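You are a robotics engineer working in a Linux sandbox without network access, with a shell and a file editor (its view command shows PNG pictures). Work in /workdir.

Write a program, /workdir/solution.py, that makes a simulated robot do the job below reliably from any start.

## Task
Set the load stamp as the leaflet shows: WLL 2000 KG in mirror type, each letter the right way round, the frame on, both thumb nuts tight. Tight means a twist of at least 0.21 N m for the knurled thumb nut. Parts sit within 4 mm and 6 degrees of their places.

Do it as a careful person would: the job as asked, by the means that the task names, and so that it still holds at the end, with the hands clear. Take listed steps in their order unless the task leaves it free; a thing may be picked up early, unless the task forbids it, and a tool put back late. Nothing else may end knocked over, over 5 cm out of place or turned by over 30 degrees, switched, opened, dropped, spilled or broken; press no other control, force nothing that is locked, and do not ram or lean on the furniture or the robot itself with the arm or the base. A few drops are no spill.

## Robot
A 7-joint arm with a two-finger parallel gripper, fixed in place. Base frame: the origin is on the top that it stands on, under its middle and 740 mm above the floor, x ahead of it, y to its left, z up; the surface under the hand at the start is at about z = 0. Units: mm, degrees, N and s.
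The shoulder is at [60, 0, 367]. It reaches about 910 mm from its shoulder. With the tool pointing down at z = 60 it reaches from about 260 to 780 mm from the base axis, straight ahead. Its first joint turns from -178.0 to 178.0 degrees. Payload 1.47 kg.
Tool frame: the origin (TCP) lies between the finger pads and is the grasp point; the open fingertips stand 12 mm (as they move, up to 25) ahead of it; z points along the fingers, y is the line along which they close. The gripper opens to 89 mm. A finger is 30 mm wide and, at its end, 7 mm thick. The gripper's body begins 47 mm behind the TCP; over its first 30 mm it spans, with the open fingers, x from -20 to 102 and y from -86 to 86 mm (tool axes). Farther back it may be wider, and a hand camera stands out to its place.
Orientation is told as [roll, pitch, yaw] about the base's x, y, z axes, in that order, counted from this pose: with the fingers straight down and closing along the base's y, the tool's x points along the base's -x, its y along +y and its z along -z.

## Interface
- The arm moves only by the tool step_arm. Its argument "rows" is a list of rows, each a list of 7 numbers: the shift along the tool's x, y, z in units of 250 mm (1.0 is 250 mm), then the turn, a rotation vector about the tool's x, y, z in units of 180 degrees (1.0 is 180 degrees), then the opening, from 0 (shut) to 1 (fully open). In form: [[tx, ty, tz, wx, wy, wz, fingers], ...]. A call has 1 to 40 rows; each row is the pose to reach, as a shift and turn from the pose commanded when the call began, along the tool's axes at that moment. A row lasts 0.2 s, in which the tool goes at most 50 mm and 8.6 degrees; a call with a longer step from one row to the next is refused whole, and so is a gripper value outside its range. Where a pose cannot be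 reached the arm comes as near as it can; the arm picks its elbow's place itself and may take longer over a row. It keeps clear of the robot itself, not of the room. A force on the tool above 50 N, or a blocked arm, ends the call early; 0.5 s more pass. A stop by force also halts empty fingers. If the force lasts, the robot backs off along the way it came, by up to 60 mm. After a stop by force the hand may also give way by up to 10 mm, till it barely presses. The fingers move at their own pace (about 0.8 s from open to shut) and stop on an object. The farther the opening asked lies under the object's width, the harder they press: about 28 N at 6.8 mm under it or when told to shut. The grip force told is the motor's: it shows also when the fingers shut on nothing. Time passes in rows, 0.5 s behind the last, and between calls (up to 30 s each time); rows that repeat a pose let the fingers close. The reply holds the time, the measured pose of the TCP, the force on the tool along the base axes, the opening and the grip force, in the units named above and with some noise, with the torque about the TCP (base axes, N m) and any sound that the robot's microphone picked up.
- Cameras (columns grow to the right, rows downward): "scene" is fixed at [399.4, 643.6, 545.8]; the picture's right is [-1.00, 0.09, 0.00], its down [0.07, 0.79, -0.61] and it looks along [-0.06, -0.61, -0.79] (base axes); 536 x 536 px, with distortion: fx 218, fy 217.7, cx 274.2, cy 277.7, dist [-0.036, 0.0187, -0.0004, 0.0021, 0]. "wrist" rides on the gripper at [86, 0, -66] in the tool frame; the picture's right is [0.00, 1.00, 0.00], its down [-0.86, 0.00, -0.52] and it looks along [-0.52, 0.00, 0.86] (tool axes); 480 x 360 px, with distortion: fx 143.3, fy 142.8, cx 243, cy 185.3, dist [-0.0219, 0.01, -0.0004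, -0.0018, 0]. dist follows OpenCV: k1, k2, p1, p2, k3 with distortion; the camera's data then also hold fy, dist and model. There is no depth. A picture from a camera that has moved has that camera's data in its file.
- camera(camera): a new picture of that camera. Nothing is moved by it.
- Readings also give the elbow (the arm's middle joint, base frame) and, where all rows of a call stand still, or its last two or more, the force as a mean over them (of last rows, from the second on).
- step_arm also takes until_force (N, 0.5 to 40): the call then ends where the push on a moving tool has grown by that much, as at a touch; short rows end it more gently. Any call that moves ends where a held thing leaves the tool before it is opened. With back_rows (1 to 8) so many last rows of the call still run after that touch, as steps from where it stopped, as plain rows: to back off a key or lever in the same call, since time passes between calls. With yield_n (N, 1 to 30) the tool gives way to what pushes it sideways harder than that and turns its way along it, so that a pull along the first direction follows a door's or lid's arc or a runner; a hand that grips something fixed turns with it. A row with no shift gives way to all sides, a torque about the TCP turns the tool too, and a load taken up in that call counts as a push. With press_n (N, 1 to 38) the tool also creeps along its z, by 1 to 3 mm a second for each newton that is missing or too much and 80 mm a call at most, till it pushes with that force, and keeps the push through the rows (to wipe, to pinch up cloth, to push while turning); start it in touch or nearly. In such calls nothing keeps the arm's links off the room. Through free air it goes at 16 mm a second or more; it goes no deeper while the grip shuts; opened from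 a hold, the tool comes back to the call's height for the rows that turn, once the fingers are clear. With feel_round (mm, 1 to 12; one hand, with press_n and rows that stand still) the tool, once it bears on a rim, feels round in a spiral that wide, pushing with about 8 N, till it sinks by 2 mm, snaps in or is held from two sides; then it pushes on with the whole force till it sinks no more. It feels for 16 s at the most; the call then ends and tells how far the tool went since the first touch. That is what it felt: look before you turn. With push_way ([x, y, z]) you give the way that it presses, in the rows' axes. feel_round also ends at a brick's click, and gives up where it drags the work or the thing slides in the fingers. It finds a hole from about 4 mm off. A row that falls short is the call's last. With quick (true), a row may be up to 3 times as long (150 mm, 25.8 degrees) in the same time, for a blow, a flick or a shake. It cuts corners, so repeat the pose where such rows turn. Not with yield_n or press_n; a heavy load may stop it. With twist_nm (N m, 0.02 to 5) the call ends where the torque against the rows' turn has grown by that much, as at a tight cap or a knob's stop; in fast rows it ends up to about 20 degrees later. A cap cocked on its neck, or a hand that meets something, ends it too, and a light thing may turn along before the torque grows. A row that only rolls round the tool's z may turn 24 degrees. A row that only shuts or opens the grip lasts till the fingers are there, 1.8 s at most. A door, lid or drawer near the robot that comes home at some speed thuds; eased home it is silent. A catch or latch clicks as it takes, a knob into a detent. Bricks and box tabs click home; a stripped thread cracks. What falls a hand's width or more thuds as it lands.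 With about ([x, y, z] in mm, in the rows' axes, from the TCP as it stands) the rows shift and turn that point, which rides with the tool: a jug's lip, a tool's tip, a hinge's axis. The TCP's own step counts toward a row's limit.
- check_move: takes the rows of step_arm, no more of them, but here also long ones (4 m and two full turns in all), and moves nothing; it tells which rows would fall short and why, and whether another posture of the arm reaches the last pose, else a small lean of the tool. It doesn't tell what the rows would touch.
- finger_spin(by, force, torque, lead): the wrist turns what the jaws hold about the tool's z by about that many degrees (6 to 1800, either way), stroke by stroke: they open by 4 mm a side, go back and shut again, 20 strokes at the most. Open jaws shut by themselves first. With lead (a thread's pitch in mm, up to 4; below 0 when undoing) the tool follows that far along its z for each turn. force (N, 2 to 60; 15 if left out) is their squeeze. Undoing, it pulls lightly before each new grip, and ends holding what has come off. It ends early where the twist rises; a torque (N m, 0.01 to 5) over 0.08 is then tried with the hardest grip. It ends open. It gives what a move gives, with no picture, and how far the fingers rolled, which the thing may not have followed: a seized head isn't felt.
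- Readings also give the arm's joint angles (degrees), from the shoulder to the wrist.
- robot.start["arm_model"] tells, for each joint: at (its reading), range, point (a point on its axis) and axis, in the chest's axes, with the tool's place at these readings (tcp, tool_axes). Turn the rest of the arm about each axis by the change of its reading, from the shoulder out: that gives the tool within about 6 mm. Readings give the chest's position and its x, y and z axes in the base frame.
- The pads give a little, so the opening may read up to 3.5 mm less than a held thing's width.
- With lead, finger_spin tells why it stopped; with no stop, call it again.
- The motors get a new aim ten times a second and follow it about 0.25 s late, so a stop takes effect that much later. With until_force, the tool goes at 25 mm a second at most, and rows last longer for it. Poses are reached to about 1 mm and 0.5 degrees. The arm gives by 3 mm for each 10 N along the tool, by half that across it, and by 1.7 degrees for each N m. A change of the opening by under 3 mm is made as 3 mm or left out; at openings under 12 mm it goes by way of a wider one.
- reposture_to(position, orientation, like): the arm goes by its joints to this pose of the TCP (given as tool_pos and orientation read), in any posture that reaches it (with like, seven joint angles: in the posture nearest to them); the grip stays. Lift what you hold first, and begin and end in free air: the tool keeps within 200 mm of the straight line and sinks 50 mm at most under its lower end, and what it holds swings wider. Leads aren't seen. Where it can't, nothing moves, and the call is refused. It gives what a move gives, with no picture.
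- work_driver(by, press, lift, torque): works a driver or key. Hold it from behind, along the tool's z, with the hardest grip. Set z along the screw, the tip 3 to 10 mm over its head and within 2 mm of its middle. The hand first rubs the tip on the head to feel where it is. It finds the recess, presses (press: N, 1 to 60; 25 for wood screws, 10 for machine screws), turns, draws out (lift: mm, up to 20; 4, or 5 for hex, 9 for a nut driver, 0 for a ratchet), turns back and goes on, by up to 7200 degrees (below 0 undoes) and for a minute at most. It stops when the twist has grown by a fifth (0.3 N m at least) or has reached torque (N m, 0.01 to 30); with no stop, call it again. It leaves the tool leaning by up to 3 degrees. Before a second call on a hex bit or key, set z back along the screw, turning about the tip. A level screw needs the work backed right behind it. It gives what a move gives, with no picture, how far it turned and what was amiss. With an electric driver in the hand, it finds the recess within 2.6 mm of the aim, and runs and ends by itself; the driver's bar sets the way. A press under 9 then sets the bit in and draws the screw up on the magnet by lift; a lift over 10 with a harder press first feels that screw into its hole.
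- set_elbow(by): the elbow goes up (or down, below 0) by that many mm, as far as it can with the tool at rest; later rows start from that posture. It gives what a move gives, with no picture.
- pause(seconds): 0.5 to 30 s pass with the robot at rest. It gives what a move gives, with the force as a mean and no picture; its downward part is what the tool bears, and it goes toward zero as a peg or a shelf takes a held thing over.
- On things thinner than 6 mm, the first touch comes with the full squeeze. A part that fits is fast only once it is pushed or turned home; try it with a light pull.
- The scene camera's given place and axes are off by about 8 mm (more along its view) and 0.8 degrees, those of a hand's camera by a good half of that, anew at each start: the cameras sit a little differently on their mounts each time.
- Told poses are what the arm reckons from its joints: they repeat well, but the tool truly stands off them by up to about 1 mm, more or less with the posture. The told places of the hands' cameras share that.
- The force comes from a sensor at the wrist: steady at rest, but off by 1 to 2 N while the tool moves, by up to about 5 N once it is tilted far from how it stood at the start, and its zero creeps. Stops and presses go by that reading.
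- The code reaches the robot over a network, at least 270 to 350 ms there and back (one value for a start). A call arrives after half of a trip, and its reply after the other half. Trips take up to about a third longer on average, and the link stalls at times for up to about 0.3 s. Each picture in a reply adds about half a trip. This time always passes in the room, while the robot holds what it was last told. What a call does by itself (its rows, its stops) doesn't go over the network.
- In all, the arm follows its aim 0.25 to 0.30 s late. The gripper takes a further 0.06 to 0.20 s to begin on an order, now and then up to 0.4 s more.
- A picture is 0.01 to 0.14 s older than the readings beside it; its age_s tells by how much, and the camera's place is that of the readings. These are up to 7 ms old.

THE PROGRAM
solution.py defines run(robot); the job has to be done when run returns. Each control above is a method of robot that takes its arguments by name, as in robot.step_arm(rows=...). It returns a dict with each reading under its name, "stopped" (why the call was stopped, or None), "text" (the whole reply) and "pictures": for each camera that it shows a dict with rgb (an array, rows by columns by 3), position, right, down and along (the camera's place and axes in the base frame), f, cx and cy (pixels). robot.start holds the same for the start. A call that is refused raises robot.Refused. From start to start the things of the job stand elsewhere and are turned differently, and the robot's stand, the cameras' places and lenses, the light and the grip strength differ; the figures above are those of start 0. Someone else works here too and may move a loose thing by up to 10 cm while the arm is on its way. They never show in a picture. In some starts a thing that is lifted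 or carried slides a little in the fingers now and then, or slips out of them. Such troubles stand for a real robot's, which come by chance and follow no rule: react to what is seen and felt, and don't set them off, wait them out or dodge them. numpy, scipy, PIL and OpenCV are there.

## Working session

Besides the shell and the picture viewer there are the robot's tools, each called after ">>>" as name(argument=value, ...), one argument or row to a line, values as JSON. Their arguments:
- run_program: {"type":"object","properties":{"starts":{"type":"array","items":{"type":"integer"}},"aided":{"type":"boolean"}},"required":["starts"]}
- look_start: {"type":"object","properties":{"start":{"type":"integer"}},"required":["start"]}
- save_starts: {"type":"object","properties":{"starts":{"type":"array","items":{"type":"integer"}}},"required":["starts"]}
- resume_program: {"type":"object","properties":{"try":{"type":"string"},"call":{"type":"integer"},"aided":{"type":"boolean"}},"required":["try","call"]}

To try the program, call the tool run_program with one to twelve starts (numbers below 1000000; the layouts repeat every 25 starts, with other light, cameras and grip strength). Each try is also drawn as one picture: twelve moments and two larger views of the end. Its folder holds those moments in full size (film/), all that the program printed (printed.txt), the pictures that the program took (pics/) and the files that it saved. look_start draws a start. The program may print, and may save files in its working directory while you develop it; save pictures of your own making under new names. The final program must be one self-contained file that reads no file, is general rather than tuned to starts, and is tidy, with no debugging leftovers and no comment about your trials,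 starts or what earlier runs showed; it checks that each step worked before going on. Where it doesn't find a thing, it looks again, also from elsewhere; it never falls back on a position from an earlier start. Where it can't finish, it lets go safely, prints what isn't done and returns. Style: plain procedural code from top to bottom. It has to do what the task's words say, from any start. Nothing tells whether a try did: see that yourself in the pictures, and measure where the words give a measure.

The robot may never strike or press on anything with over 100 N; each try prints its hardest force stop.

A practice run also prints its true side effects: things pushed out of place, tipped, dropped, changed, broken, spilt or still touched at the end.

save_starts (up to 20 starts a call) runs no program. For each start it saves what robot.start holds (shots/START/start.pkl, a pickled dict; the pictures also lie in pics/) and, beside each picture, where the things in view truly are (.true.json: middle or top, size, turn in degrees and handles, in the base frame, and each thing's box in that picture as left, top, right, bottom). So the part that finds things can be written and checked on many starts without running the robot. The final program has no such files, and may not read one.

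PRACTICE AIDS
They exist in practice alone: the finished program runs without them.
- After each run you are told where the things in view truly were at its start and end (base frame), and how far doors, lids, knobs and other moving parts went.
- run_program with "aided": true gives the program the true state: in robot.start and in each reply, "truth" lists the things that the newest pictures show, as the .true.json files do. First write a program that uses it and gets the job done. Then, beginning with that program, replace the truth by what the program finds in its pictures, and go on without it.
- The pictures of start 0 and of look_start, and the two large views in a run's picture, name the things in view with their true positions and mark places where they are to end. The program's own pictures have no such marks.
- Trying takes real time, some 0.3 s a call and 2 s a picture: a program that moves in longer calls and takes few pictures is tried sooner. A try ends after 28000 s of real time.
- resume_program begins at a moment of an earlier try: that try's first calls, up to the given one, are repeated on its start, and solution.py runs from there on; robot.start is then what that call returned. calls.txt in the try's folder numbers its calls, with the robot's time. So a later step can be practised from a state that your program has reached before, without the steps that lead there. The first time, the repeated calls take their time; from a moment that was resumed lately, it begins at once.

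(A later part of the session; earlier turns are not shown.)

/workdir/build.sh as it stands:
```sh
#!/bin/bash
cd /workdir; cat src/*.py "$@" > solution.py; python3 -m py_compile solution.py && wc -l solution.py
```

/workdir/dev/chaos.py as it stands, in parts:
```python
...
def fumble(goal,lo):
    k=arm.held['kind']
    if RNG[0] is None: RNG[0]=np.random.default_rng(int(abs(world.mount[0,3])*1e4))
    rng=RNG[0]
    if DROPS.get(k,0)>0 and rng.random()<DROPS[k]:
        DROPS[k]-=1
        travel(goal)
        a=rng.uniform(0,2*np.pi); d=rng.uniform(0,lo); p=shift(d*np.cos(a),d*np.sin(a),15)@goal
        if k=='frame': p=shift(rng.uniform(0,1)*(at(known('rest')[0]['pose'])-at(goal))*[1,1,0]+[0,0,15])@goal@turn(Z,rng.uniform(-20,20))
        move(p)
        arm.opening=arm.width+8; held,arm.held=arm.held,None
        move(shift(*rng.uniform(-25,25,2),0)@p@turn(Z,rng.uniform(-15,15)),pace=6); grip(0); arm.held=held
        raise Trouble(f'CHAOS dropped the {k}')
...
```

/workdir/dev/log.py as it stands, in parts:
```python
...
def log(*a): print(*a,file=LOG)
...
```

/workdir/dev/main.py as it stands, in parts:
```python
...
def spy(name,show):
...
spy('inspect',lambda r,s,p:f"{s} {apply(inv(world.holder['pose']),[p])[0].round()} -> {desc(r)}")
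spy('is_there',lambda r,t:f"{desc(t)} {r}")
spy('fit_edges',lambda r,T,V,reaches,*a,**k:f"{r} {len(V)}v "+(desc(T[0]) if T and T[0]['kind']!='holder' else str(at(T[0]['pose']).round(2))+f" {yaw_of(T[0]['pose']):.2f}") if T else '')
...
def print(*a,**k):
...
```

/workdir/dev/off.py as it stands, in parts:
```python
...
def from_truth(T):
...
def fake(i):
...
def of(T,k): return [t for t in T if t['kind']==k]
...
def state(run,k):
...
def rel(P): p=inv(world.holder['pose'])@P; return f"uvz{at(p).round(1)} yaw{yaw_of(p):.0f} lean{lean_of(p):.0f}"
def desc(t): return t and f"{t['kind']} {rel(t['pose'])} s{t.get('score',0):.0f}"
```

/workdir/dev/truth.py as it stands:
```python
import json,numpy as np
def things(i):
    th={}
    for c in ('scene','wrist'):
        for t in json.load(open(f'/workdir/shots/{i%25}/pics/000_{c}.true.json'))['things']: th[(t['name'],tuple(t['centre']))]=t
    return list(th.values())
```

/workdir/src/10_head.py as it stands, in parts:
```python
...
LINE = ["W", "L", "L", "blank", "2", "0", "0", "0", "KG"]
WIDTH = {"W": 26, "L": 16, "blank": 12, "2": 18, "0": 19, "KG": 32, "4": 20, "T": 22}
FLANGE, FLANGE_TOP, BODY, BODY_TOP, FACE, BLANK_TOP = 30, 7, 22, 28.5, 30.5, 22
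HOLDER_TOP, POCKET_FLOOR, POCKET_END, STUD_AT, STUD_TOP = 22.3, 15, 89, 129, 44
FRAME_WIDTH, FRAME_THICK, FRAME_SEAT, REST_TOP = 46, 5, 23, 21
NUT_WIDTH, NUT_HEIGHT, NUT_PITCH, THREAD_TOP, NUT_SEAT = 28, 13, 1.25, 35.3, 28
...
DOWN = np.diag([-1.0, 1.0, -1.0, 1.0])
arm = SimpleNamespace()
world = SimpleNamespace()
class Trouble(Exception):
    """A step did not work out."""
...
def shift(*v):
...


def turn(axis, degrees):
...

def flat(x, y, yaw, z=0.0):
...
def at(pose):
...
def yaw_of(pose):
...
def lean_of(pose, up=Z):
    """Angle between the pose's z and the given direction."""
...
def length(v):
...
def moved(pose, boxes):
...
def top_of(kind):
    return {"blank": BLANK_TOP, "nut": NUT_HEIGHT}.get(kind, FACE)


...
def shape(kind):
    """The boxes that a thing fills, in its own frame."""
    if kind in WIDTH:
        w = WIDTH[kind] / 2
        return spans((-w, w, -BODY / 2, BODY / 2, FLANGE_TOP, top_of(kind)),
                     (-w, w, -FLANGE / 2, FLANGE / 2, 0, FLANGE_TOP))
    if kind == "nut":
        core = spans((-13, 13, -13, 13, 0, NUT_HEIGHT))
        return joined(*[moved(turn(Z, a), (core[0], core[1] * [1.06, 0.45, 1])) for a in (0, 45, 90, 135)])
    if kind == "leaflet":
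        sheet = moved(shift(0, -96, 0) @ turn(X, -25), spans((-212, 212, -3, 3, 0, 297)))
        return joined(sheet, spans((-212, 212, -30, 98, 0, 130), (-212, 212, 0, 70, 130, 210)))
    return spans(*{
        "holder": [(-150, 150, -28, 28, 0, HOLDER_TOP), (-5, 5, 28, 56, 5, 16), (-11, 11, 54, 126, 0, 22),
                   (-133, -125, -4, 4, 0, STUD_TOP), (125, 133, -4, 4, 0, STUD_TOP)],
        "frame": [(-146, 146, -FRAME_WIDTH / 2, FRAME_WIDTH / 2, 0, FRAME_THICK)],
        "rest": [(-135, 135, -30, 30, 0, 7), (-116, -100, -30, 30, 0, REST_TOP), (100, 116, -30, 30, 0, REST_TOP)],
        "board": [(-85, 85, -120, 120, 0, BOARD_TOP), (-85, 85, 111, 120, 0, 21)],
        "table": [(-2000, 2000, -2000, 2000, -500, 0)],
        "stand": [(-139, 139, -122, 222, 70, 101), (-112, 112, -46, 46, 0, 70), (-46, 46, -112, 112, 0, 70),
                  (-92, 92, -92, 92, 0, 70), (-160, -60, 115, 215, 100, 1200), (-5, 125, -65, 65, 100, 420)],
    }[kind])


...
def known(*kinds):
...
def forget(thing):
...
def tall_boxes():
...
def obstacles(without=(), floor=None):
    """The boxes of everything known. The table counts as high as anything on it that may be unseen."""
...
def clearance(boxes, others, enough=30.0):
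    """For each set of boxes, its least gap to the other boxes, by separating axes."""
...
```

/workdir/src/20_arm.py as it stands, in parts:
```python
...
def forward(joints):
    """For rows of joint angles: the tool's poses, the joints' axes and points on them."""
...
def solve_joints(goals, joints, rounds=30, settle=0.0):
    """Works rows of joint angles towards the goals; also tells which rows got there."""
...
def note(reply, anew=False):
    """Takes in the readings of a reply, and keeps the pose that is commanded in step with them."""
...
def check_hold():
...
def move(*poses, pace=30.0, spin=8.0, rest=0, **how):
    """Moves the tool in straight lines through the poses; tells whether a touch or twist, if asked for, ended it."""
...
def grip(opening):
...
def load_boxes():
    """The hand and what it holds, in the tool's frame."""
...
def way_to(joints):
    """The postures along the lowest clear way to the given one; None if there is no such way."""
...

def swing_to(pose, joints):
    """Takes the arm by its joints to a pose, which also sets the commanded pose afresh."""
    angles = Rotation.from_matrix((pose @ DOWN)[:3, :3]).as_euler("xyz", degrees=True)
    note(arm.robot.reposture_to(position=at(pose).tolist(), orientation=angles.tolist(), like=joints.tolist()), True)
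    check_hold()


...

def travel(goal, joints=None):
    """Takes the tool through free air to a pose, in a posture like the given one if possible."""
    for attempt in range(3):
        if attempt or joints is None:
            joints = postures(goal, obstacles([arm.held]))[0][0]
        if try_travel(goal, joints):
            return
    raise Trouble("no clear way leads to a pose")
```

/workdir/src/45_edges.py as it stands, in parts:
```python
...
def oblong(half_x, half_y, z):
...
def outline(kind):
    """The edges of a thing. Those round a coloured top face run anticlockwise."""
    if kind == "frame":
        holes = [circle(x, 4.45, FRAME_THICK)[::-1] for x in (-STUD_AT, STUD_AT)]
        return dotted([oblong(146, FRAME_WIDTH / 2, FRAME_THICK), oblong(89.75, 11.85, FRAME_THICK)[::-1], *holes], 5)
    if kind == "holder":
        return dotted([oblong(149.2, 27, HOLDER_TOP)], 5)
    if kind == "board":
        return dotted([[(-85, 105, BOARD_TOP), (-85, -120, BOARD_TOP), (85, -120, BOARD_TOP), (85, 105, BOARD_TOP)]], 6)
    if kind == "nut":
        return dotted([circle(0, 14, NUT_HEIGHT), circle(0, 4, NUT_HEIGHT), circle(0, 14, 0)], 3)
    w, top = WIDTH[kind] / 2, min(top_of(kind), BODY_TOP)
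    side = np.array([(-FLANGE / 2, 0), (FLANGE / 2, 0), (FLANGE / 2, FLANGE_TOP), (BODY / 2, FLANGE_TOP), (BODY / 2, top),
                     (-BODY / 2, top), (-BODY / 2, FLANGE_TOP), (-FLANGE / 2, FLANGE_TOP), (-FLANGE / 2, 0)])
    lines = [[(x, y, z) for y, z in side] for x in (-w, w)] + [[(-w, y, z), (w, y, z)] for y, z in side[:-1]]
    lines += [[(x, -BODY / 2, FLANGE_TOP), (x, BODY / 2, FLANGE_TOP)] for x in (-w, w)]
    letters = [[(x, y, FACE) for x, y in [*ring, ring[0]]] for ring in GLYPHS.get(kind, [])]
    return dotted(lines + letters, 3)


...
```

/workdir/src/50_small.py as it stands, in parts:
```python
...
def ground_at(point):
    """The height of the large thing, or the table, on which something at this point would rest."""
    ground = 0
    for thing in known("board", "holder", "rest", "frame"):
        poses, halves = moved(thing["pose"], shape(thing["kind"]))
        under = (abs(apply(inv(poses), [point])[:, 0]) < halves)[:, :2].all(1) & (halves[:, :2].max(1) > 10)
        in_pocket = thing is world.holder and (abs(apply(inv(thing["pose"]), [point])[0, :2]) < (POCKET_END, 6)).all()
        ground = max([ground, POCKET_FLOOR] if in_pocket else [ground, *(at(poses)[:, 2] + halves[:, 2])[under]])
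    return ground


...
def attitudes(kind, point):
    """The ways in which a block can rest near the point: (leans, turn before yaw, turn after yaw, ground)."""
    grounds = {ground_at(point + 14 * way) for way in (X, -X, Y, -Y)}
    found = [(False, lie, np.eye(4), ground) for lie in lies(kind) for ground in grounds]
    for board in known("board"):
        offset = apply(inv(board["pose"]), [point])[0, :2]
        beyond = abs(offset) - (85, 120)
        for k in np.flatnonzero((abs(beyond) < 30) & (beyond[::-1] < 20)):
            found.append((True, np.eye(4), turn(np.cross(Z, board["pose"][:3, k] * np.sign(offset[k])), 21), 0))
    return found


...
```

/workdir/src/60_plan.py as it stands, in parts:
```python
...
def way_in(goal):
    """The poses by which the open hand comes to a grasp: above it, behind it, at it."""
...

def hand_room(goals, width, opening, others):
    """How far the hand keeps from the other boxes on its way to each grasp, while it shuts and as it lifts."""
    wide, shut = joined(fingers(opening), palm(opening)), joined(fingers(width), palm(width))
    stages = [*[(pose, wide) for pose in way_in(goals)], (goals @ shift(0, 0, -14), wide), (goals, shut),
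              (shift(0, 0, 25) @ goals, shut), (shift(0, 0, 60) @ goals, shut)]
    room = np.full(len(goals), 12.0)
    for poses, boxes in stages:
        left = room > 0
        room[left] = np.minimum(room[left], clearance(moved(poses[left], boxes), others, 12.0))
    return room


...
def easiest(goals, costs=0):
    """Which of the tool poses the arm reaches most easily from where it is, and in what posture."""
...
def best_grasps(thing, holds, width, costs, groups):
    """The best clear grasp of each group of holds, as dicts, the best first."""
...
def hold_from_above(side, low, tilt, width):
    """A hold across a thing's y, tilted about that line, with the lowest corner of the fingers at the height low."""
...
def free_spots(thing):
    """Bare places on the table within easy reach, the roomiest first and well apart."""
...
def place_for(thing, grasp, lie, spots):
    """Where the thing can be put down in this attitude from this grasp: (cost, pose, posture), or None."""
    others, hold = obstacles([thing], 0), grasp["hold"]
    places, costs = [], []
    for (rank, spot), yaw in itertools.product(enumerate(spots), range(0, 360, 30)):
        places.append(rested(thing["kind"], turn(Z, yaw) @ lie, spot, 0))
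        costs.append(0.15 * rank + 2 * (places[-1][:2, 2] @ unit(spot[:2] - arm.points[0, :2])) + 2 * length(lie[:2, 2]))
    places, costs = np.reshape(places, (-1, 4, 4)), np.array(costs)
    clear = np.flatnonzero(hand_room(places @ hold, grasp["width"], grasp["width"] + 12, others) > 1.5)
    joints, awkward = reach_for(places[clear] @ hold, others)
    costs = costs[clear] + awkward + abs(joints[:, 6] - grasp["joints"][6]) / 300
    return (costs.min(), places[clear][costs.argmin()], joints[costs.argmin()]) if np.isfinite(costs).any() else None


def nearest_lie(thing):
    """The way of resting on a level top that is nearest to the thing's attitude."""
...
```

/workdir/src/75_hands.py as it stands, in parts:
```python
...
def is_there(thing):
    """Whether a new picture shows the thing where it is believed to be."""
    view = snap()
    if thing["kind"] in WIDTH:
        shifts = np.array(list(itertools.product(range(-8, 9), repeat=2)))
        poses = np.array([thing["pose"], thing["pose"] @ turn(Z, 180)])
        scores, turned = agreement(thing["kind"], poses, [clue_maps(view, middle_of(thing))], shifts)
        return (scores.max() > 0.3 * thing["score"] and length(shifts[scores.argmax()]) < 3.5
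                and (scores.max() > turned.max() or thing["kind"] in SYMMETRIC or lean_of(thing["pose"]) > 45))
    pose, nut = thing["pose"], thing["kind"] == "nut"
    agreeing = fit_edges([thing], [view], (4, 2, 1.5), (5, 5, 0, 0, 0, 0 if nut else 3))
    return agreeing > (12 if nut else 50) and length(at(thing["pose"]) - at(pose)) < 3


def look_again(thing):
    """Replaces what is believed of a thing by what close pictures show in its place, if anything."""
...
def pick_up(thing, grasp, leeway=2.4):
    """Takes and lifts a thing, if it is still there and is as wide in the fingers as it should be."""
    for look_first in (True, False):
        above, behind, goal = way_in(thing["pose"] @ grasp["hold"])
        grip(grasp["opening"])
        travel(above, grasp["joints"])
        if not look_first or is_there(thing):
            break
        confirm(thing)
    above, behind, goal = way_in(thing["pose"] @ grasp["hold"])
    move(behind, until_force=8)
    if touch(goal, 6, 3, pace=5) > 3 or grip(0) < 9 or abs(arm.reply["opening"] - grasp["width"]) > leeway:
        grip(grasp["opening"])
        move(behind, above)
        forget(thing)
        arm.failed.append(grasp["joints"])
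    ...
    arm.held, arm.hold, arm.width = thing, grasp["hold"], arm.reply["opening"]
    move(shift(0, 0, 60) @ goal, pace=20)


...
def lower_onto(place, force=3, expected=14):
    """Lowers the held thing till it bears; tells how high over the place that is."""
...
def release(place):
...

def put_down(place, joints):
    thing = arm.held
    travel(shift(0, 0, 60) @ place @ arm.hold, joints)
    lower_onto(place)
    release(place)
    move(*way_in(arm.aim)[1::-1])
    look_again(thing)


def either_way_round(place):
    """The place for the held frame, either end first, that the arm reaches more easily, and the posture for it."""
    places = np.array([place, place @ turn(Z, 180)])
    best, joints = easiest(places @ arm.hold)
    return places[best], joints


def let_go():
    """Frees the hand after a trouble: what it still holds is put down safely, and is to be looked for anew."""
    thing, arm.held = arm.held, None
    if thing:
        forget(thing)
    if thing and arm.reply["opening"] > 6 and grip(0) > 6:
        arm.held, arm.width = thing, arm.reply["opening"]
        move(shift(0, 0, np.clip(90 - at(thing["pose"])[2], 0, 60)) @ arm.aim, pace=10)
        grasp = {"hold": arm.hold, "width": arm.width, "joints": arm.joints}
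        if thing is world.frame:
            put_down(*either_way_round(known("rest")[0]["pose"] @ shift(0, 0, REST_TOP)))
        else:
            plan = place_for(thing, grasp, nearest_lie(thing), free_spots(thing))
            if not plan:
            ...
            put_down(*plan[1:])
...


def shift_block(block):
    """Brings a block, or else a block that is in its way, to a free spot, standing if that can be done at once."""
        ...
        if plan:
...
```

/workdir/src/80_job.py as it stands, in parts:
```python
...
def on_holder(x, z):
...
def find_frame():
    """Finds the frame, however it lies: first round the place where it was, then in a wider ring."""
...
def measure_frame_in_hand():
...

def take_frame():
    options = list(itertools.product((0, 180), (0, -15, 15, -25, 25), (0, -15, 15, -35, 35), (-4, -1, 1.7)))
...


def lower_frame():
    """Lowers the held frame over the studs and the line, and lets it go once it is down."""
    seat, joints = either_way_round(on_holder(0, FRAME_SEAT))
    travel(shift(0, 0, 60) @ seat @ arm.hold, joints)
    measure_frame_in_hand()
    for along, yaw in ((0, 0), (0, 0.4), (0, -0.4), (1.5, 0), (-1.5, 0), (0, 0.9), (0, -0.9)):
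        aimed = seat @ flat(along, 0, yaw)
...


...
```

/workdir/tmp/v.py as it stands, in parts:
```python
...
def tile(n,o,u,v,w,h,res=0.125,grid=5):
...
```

>>> resume_program(
  try="022_start9",
  call=357,
  aided=true,
)

```text
start 9: the program ran to its end; ended at 672 s after 12 calls; force stops 0; side effects: ls type7 is still touched; picture: runs/024_start9/film.png
truly, at the start (base frame, mm): letter w block middle [199.0, -156.0, 24.0], turned 137.0 degrees; letter l block middle [569.0, 323.0, 24.0], turned 7.0 degrees; letter l block middle [597.0, 0.0, 15.0], turned -68.0 degrees; blank block middle [613.0, 294.0, 20.0], turned 163.0 degrees; figure two block middle [653.0, 421.0, 20.0], turned -2.0 degrees; zero block middle [219.0, -287.0, 15.0], turned -154.0 degrees; zero block middle [790.0, 345.0, 10.0], turned -149.0 degrees; zero block middle [280.0, -138.0, 24.0], turned -101.0 degrees; kilogram block middle [465.0, -125.0, 15.0], turned -35.0 degrees; clamp frame middle [334.0, 205.0, 24.0], turned -145.0 degrees; knurled thumb nut middle [671.0, 99.0, 7.0], turned 165.0 degrees; knurled thumb nut middle [476.0, -57.0, 7.0], turned -171.0 degrees; frame rest middle [334.0, 205.0, 11.0], turned -145.0 degrees; type holder middle [469.0, 31.0, 22.0], turned -138.0 degrees; type board middle [634.0, 313.0, 11.0], turned -126.0 degrees; figure four block middle [655.0, 248.0, 24.0], turned -119.0 degrees
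truly, at the end (base frame, mm): letter w block middle [380.0, 16.0, 30.0], turned -138.0 degrees; letter l block middle [408.0, 41.0, 30.0], turned -138.0 degrees; letter l block middle [396.0, 30.0, 30.0], turned -138.0 degrees; blank block middle [666.0, 313.0, 20.0], turned 166.0 degrees; figure two block middle [653.0, 421.0, 20.0], turned -2.0 degrees; zero block middle [219.0, -287.0, 15.0], turned -154.0 degrees; zero block middle [718.0, -1.0, 229.0], turned -98.0 degrees; zero block middle [280.0, -138.0, 24.0], turned -101.0 degrees; kilogram block middle [465.0, -125.0, 15.0], turned -35.0 degrees; clamp frame middle [334.0, 205.0, 24.0], turned -145.0 degrees; knurled thumb nut middle [671.0, 99.0, 7.0], turned 165.0 degrees; knurled thumb nut middle [476.0, -57.0, 7.0], turned -171.0 degrees; leaflet middle [641.0, -157.0, 133.0], turned -138.0 degrees; figure four block middle [655.0, 248.0, 24.0], turned -119.0 degrees; type holder middle [469.0, 31.0, 22.0], turned -138.0 degrees; type board middle [634.0, 313.0, 11.0], turned -126.0 degrees
[ -6.  43.   3. 147. -56. -54. -12.] [[-14.   7.   7. 145. -92. -44.  37.]
 [  5.  24.  -1. 108. -57.  27.  -2.]
 [ 24.  41.  -9.  72. -21.  98. -41.]
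 [ 23.  55.  -8.  77. -20.  80. -34.]]
s0 [-14.   7.   7. 145. -92. -44.  37.] [451. 184. 273.] 50 ok [ 4. -0. -4.  0. -0. -0.  0.]
1 [  5.  24.  -1. 108. -57.  27.  -2.] [705.  14. 253.] 39 REFUSED
1 [  5.  24.  -1. 108. -57.  27.  -2.] [705.  14. 253.] 39 REFUSED
0.3 [ -5.  12.   2. 134. -82. -22.  26.] [567. 137. 254.] 43 ok [-2.  0.  2. -0. -2.  0.  2.]
0.6 [ -1.  17.   1. 123. -71.  -1.  14.] [653.  79. 250.] 40 REFUSED
0.8 [  2.  20.   0. 116. -64.  13.   6.] [688.  43. 251.] 40 REFUSED
1.2 [  8.  27.  -2. 101. -50.  41. -10.] [705.  -5. 253.] 37 REFUSED
0.25 [ -6.  11.   3. 136. -84. -26.  28.] [549. 146. 256.] 44 ok [-2.  0.  2. -0. -0.  0. -0.]
0.5 [ -2.  15.   2. 127. -75.  -8.  18.] [628.  98. 250.] 41 ok [-2. -0.  2.  1.  2.  0. -3.]
0.75 [  1.  19.   0. 118. -66.   9.   8.] [681.  51. 250.] 40 ok [-2.  0.  2. -0. -1.  1.  1.]
1 [  5.  24.  -1. 108. -57.  27.  -2.] [705.  14. 253.] 39 ok [ 0.  0. -0.  0. -0.  0.  1.]
```

```bash
cd /workdir
cat > tmp/ed.py <<'E'
def sub(f,a,b,cnt=1):
    f='/workdir/'+f; s=open(f).read(); assert s.count(a)>=1,(f,a); open(f,'w').write(s.replace(a,b,cnt))
def between(f,a,b,new):
    f='/workdir/'+f; s=open(f).read(); i=s.index(a); j=s.index(b,i) if b else len(s); open(f,'w').write(s[:i]+new+s[j:])
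E
python3 - <<'E'
exec(open('/workdir/tmp/ed.py').read())
between('src/20_arm.py','def swing_to(','def travel(','''def swing_to(pose, joints, halvings=3):
    """Takes the arm by its joints to a pose, in shorter hops if a long one is refused; tells whether it got there."""
    angles = Rotation.from_matrix((pose @ DOWN)[:3, :3]).as_euler("xyz", degrees=True)
    try:
        note(arm.robot.reposture_to(position=at(pose).tolist(), orientation=angles.tolist(), like=joints.tolist()), True)
    except arm.robot.Refused:
        half = (arm.joints + joints) / 2
        return halvings and swing_to(forward(half[None])[0][0], half, halvings - 1) and swing_to(pose, joints, halvings - 1)
    check_hold()
    if arm.reply["stopped"] or length(at(arm.pose) - at(pose)) > 8:
        arm.failed.append(joints)
        raise Trouble(f"a move ended early ({arm.reply['stopped']})")
    return True


def try_travel(goal, joints):
    """Takes the tool through free air to a pose, in a posture like the given one; tells whether it got there."""
    (joints,), (reached,) = solve_joints(goal[None], joints[None], 15)
    stops = way_to(joints) if reached else None
    if stops and all(swing_to(goal if stop is stops[-1] else forward(stop[None])[0][0], stop) for stop in stops):
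        return True
    arm.failed.append(joints)
    return False


''')
sub('src/10_head.py','{"blank": BLANK_TOP, "nut": NUT_HEIGHT}','{"blank": BLANK_TOP, "nut": NUT_HEIGHT, "frame": FRAME_THICK}')
sub('src/10_head.py','FRAME_WIDTH, FRAME_THICK, FRAME_SEAT, REST_TOP = 46, 5, 23, 21','FRAME_WIDTH, FRAME_THICK, RAIL, FRAME_SEAT, REST_TOP = 46, 5, 11.15, 23, 21')
sub('src/45_edges.py','oblong(89.75, 11.85, FRAME_THICK)[::-1], *holes], 5)','window, *holes], 5)')
sub('src/45_edges.py','''        holes = [circle''','''        window = oblong(89.75, FRAME_WIDTH / 2 - RAIL, FRAME_THICK)[::-1]
        holes = [circle''')
sub('src/45_edges.py','''    if kind == "nut":
        return shape(kind)''','''    if kind not in WIDTH:
        return shape(kind)''')
sub('src/50_small.py','(POCKET_END, 6)','(POCKET_END, 9)')
sub('src/50_small.py','for way in (X, -X, Y, -Y)}','for way in (0, X, -X, Y, -Y)}')
sub('src/75_hands.py','''        return (scores.max() > 0.3 * thing["score"] and length(shifts[scores.argmax()]) < 3.5
                and (scores.max() > turned.max() or''','''        near = length(shifts) < 3.5
        return (scores.max() > 0.3 * thing["score"] and near[scores.argmax()]
                and (scores.max() > turned[near].max() or''')
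sub('src/75_hands.py','''    move(shift(0, 0, 60) @ goal, pace=20)
''','''    move(*(way_up(thing) @ arm.hold), pace=20, spin=5)
''')
sub('src/60_plan.py','''def hand_room(''','''def way_up(thing):
    """The poses through which a thing is lifted. The frame is levelled, and drawn out from under the robot's stand."""
    pose = thing["pose"]
    if thing is not world.frame:
        return shift(0, 0, 60) @ pose[None]
    low = flat(*at(pose)[:2], yaw_of(pose), max(52, at(pose)[2] + 25))
    outs = np.array([shift(at(turn(Z, way) @ shift(far, 0, 0))) @ low for far in range(0, 151, 15) for way in range(0, 360, 30)])
    room = [clearance(moved(shift(0, 0, up) @ outs, shape("frame")), tall_boxes(), enough) for up, enough in ((0, 10), (30, 25))]
    out = outs[np.argmax(sum(room))]
    return np.array([shift(0, 0, 12) @ pose, low, out, shift(0, 0, 30) @ out])


def hand_room(''')
sub('src/60_plan.py','''    clear = np.flatnonzero(hand_room(places @ hold, grasp["width"], grasp["width"] + 12, others) > 1.5)
''','''    clear = hand_room(places @ hold, grasp["width"], grasp["width"] + 12, others) > 1.5
    for up in (0, 60):
        clear &= clearance(moved(shift(0, 0, up) @ places, shape(thing["kind"])), obstacles([thing], -500)) > 18
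''')
between('src/75_hands.py','def either_way_round(','def shift_block(','''def let_go():
    """Frees the hand after a trouble: what it still holds is put down safely, and is to be looked for anew."""
    thing, arm.held = arm.held, None
    if thing:
        forget(thing)
    if thing and arm.reply["opening"] > 6 and grip(0) > 6:
        arm.held, arm.width = thing, arm.reply["opening"]
        rise(90 - at(thing["pose"])[2])
        put_aside()
    rise(120 - at(arm.pose)[2])


''')
sub('src/75_hands.py','''def let_go():''','''def put_aside():
    """Puts the held thing down, as it is, on a bare part of the table."""
    thing, grasp = arm.held, {"hold": arm.hold, "width": arm.width, "joints": arm.joints}
    plan = place_for(thing, grasp, nearest_lie(thing), free_spots(thing))
    if not plan:
        raise Trouble(f"there is no room to put the {thing['kind']} down")
    put_down(*plan[1:])


def rise(height):
    """Lifts the hand by up to this much, as far as there is room above it."""
    poses = np.array([shift(0, 0, up) @ arm.aim for up in np.linspace(0, np.clip(height, 0, 70), 8)])
    room = clearance(moved(poses, load_boxes()), tall_boxes(), 8.0)
    move(poses[np.cumprod(room >= room[0]).sum() - 1], pace=10)


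def let_go():''')
between('src/80_job.py','def take_frame():','    for along, yaw in ((0, 0)','''def frame_grasps(width, rails, rolls):
    """Grasps across the whole frame or across one of its rails, the best first."""
    options = list(itertools.product(rails, rolls, (0, 180), (0, -15, 15, -25, 25), (0, -15, 15, -35, 35), (-4, -1, 1.7)))
    holds = np.array([shift(0, rail, 0) @ turn(X, roll) @ turn(Z, flip) @ hold_from_above(side, low, tilt, width)
                      for rail, roll, flip, tilt, side, low in options])
    costs = np.array([(abs(roll) + abs(tilt) + abs(side)) / 6 + low for _, roll, _, tilt, side, low in options])
    return best_grasps(world.frame, holds, width, costs, np.arange(len(holds)) // 3)


def take_frame():
    """Takes the frame across its width; where there is no room for that, it is first shifted by a rail."""
    if not frame_grasps(FRAME_WIDTH, [0], [0]):
        rail = (FRAME_WIDTH - RAIL) / 2
        for grasp in frame_grasps(RAIL, (-rail, rail), (0, -20, 20))[:1]:
            pick_up(world.frame, grasp, 4)
            put_aside()
            find_frame()
    for grasp in frame_grasps(FRAME_WIDTH, [0], [0]):
        return pick_up(world.frame, grasp)
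    raise Trouble("the fingers cannot get at the frame")


def lower_frame():
    """Lowers the held frame over the studs and the line, either end first, and lets it go once it is down."""
    seats = on_holder(0, FRAME_SEAT) @ np.array([np.eye(4), turn(Z, 180)])
    best, joints = easiest(seats @ arm.hold)
    seat = seats[best]
    travel(shift(0, 0, 60) @ seat @ arm.hold, joints)
    measure_frame_in_hand()
''')
E
ls runs/022_start{2,4,5,7,10,13}/state_T* | tr '\n' ' '
```

```text
runs/022_start10/state_T551.pkl runs/022_start10/state_T563.pkl runs/022_start10/state_T565.pkl runs/022_start10/state_T567.pkl runs/022_start10/state_T569.pkl runs/022_start10/state_T571.pkl runs/022_start13/state_T558.pkl runs/022_start13/state_T582.pkl runs/022_start13/state_T584.pkl runs/022_start13/state_T586.pkl runs/022_start13/state_T588.pkl runs/022_start13/state_T590.pkl runs/022_start2/state_T492.pkl runs/022_start2/state_T508.pkl runs/022_start2/state_T528.pkl runs/022_start2/state_T540.pkl runs/022_start2/state_T542.pkl runs/022_start2/state_T544.pkl runs/022_start4/state_T315.pkl runs/022_start4/state_T324.pkl runs/022_start4/state_T591.pkl runs/022_start4/state_T607.pkl runs/022_start4/state_T613.pkl runs/022_start4/state_T619.pkl runs/022_start4/state_T625.pkl runs/022_start4/state_T631.pkl runs/022_start5/state_T537.pkl runs/022_start5/state_T566.pkl runs/022_start5/state_T600.pkl runs/022_start5/state_T613.pkl runs/022_start5/state_T615.pkl runs/022_start5/state_T617.pkl runs/022_start7/state_T518.pkl runs/022_start7/state_T534.pkl runs/022_start7/state_T540.pkl runs/022_start7/state_T546.pkl runs/022_start7/state_T552.pkl runs/022_start7/state_T558.pkl 
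```

```bash
cd /workdir && cat > tmp/r3.py <<'E'
exec(open('/workdir/dev/off.py').read())
for run,k in (('10','T563'),('2','T540'),('4','T607'),('5','T613'),('7','T534'),('13','10'),('6','10')):
    state('022_start'+run,k); t0=time.process_time(); arm.held=None
    g=frame_grasps(FRAME_WIDTH,[0],[0]); rail=17.4; r=frame_grasps(RAIL,(-rail,rail),(0,-20,20))
    G=(g or r or [None])[0]
    if G:
        p=place_for(world.frame,G,nearest_lie(world.frame),free_spots(world.frame))
        W=way_up(world.frame)
        print(run,desc(world.frame),len(g),len(r),at(G['hold']),round(G['cost'],1),round(lean_of(world.frame['pose']@G['hold'],-Z)),p and rel(p[1]),(at(W[2])-at(W[1])),f'{time.process_time()-t0:.1f}s')
    else: print(run,'none')
E
python3 tmp/r3.py; cat tmp/p3.py | head -30
```

```text
10 frame uvz[  1.4 -46.4  11.6] yaw-180 lean30 s0 0 103 [  0.   -17.4   27.07] 4.3 30 None [0. 0. 0.] 1.0s
2 none
4 frame uvz[ 15.1 -59.4   0.3] yaw179 lean0 s0 0 50 [ 0.   17.4  27.07] 3.0 0 None [0. 0. 0.] 0.8s
5 frame uvz[  2.2 -44.2  12.1] yaw-180 lean31 s0 0 70 [ 0.   -9.06 22.9 ] 4.6 51 None [0. 0. 0.] 0.8s
7 frame uvz[-26.7 -55.8   0.1] yaw1 lean0 s0 0 38 [  0.   -17.4   27.07] 3.0 0 uvz[ 151.9 -163.3    0. ] yaw-38 lean0 [0. 0. 0.] 0.8s
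13 frame uvz[  57.4 -199.5   21. ] yaw-177 lean0 s0 31 149 [ 0.   0.  19.6] -3.4 0 None [45.   77.94  0.  ] 1.3s
6 frame uvz[  24.7 -208.4   21. ] yaw166 lean0 s0 34 217 [ 0.   0.  19.6] -3.4 0 None [37.5  64.95  0.  ] 1.4s
exec(open('dev/off.py').read())
fake(17)
print(arm.reply['joint angles'])
for j4 in (45,36,30,27,24,20,15):
    out=[]
    J=np.array([[0,a,0,j4,r,b,0] for a in np.arange(60,111,.5) for b in np.arange(-88,171,1.) for r in (0,)])
    P=forward(J)[0]; tilt=np.degrees(np.arctan2(P[:,0,2],-P[:,2,2]))
    for t in (20,30,40,50,60,70):
        m=(abs(tilt-t)<1)&(abs(at(P)[:,2]-40)<5)
        k=np.flatnonzero(m)[at(P)[m,0].argmax()] if m.any() else None
        out.append(None if k is None else (round(at(P)[k,0]-60),round(float(arm_room(J[k][None],shape('table'))[0]))))
    print(j4,out)
```

```bash
cd /workdir && python3 - <<'E'
exec(open('/workdir/tmp/ed.py').read())
sub('src/60_plan.py','''    clear = hand_room(places @ hold, grasp["width"], grasp["width"] + 12, others) > 1.5
    for up in (0, 60):
        clear &= clearance(moved(shift(0, 0, up) @ places, shape(thing["kind"])), obstacles([thing], -500)) > 18
''','''    clear = np.flatnonzero(hand_room(places @ hold, grasp["width"], grasp["width"] + 12, others) > 1.5)
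''')
sub('src/60_plan.py','''def way_up(thing):''','''def way_up(thing, pose):''')
sub('src/60_plan.py','''    pose = thing["pose"]
    if thing is not world.frame''','''    if thing is not world.frame''')
sub('src/60_plan.py','shift(0, 0, 12) @ pose, low','shift(0, 0, 20) @ pose, low')
sub('src/75_hands.py','way_up(thing) @','way_up(thing, thing["pose"]) @')
between('src/75_hands.py','def put_down(','def rise(','''def put_down(place, joints):
    thing, way = arm.held, way_up(arm.held, place)[::-1] @ arm.hold
    travel(way[0], joints)
    move(*way)
    lower_onto(place)
    release(place)
    move(*way_in(arm.aim)[1::-1])
    look_again(thing)


def either_way_round(place):
    """The place for the held frame, either end first, that the arm reaches more easily, and the posture for it."""
    places = np.array([place, place @ turn(Z, 180)])
    best, joints = easiest(places @ arm.hold)
    return places[best], joints


def put_aside():
    """Puts the held thing down as it is: the frame on its rest, anything else on a bare part of the table."""
    thing, grasp = arm.held, {"hold": arm.hold, "width": arm.width, "joints": arm.joints}
    if thing is world.frame:
        return put_down(*either_way_round(known("rest")[0]["pose"] @ shift(0, 0, REST_TOP)))
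    plan = place_for(thing, grasp, nearest_lie(thing), free_spots(thing))
    if not plan:
        raise Trouble(f"there is no room to put the {thing['kind']} down")
    put_down(*plan[1:])


''')
sub('src/80_job.py','''    seats = on_holder(0, FRAME_SEAT) @ np.array([np.eye(4), turn(Z, 180)])
    best, joints = easiest(seats @ arm.hold)
    seat = seats[best]
''','''    seat, joints = either_way_round(on_holder(0, FRAME_SEAT))
''')
sub('src/80_job.py','the line, either end first, and','the line, and')
sub('src/80_job.py','(0, -20, 20))[:1]','(0, -20, 20, -40, 40))[:1]')
E
sed -i 's/(0,-20,20))/(0,-20,20,-40,40))/; s/p=place_for.*/p=None/; s/way_up(world.frame)/way_up(world.frame,world.frame["pose"])/' tmp/r3.py; python3 tmp/r3.py | head -3; cat > tmp/r4.py <<'E'
exec(open('/workdir/dev/off.py').read())
for i in range(25):
    fake(i); T=from_truth(true_things(i)); world.things=[t for t in T if t['kind'] not in LINE]; world.unseen=42
    world.frame=of(T,'frame')[0]; world.holder=of(T,'holder')[0]
    if not of(T,'rest'): world.things.append(dict(kind='rest',pose=shift(0,0,-21)@world.frame['pose']))
    g=frame_grasps(FRAME_WIDTH,[0],[0])[0]; W=way_up(world.frame,world.frame['pose'])
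    J,ok=solve_joints(W@g['hold'],np.tile(g['joints'],(4,1)),15); arm.joints=J[-1]; arm.held=world.frame; arm.hold=g['hold']; arm.reply={'opening':46}
    seat,j=either_way_round(on_holder(0,FRAME_SEAT)); j=solve_joints((shift(0,0,60)@seat@arm.hold)[None],j[None],15)[0][0]; S=way_to(j)
    print(i,at(g['hold']).round(),round(lean_of(g['hold'],-Z)),round(g['cost'],1),(at(W[2])-at(W[1]))[:2].round(),ok.all(),S and [round(at(forward(s[None])[0][0])[2]) for s in S],round(abs(j-arm.joints).max()))
E
cat dev/truth.py; python3 tmp/r4.py
```

```text
10 frame uvz[  1.4 -46.4  11.6] yaw-180 lean30 s0 0 113 [  0.   -17.4   27.07] 4.3 30 None [0. 0. 0.] 1.2s
2 none
4 frame uvz[ 15.1 -59.4   0.3] yaw179 lean0 s0 0 50 [ 0.   17.4  27.07] 3.0 0 None [0. 0. 0.] 1.1s
import json,numpy as np
def things(i):
    th={}
    for c in ('scene','wrist'):
        for t in json.load(open(f'/workdir/shots/{i%25}/pics/000_{c}.true.json'))['things']: th[(t['name'],tuple(t['centre']))]=t
    return list(th.values())
0 [ 0.  0. 20.] 0 -3.3 [15.  0.] True [103] 20
1 [ 0.  0. 20.] 0 -3.4 [ 0. 60.] True [202, 203, 103] 36
2 [ 0.  0. 20.] 0 -3.3 [0. 0.] True [103] 28
3 [ 0.  0. 20.] 0 -3.4 [0. 0.] True [205, 205, 103] 19
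4 [ 0.  0. 20.] 0 -3.4 [30.  0.] True [103] 17
5 [-6.  0. 23.] 15 -0.9 [0. 0.] True [106] 29
6 [ 0.  0. 20.] 0 -3.4 [38. 65.] True [103] 36
7 [ 0.  0. 20.] 0 -3.6 [0. 0.] True [103] 51
8 [-6.  0. 23.] 15 -0.3 [45.  0.] True [106] 22
9 [ 0.  0. 20.] 0 -3.4 [0. 0.] True [103] 32
10 [ 0.  0. 20.] 0 -3.1 [60.  0.] True [103] 41
11 [-6.  0. 23.] 15 -0.9 [15.  0.] True [106] 21
12 [ 0.  0. 20.] 0 -3.5 [22. 39.] True [103] 36
13 [ 0.  0. 20.] 0 -3.4 [45. 78.] True [103] 23
14 [ 0.  0. 20.] 0 -3.3 [30.  0.] True [103] 29
15 [-6.  0. 23.] 15 -0.1 [0. 0.] True [106] 22
16 [ 0.  0. 20.] 0 -3.6 [0. 0.] True [103] 34
17 [ 0.  0. 20.] 0 -3.5 [0. 0.] True [103] 35
18 [ 0.  0. 20.] 0 -3.5 [30.  0.] True [103] 25
19 [ 0.  0. 20.] 0 -3.5 [15. 26.] True [103] 42
20 [ 0.  0. 20.] 0 -3.4 [ 0. 45.] True [103] 33
21 [ 0.  0. 20.] 0 -3.4 [ 0. 45.] True [202, 203, 103] 25
22 [ 0.  0. 20.] 0 -3.4 [0. 0.] True [103] 38
23 [ 0.  0. 20.] 0 -3.4 [0. 0.] True [103] 22
24 [ 0.  0. 20.] 0 -3.5 [0. 0.] True [103] 24
```

```bash
cd /workdir && python3 - <<'E'
exec(open('/workdir/tmp/ed.py').read())
between('dev/chaos.py','        travel(goal)\n','        arm.opening=arm.width','''        a=rng.uniform(0,2*np.pi); d=rng.uniform(0,lo); p=shift(d*np.cos(a),d*np.sin(a),15)@goal
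        if k=='frame' or rng.random()<0.4: p=shift(rng.uniform(0,1)*(at(goal)-at(arm.pose))*[1,1,0]+[0,0,25])@arm.pose
        travel(p)
''')
sub('dev/chaos.py','rng.uniform(-25,25,2),0)@p@turn(Z,rng.uniform(-15,15))','rng.uniform(-12,12,2),0)@p@turn(Z,rng.uniform(-5,5))')
sub('dev/main.py',"spy('is_there'","spy('read_block',lambda r,*a:desc(r))\nspy('is_there'")
E
cat > tmp/forces.py <<'E'
import sys,re,glob,numpy as np
for f in sorted(glob.glob(f'/workdir/runs/{sys.argv[1]}*/log.txt')):
    for l in open(f):
        m=re.match(r'(\d+) t\d+ (\S+) .*?F \[(.*?)\] T \[(.*?)\]',l)
        if m:
            F=np.array(m[3].split(),float); T=np.array(m[4].split(),float)
            if (np.linalg.norm(F)>float(sys.argv[2]) or np.linalg.norm(T)>0.45) and 'press_n' not in l: print(f.split('/')[3],m[1],m[2],F,T)
E
python3 tmp/forces.py 022 4 | grep -v "start6 6\|start13 58" | head -20
echo '{"frame":1,"nut":1.5}' > dev/chaos.json; ./build.sh dev/log.py dev/chaos.py dev/main.py
```

```text
022_start13 552 move<pick_up<take_frame [-0.3  0.3 -4.9] [-0.06  0.26  0.  ]
022_start5 252 swing_to<feel_into<g [ 0.7 -0.4  4.4] [-0.1  -0.13  0.  ]
022_start6 537 move<pick_up<take_frame [-0.1 -0.8 -4.5] [ 0.13  0.34 -0.01]
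022_start6 568 move<grip<pick_up [-0.5 -1.1  5.9] [ 0.03 -0.15 -0.01]
022_start6 598 move<fumble<lower_frame [-6.3 11.4  0.1] [0.41 0.06 1.52]
022_start6 599 move<grip<let_go [-6.3 11.2 -0.1] [0.44 0.06 1.51]
1828 solution.py
```

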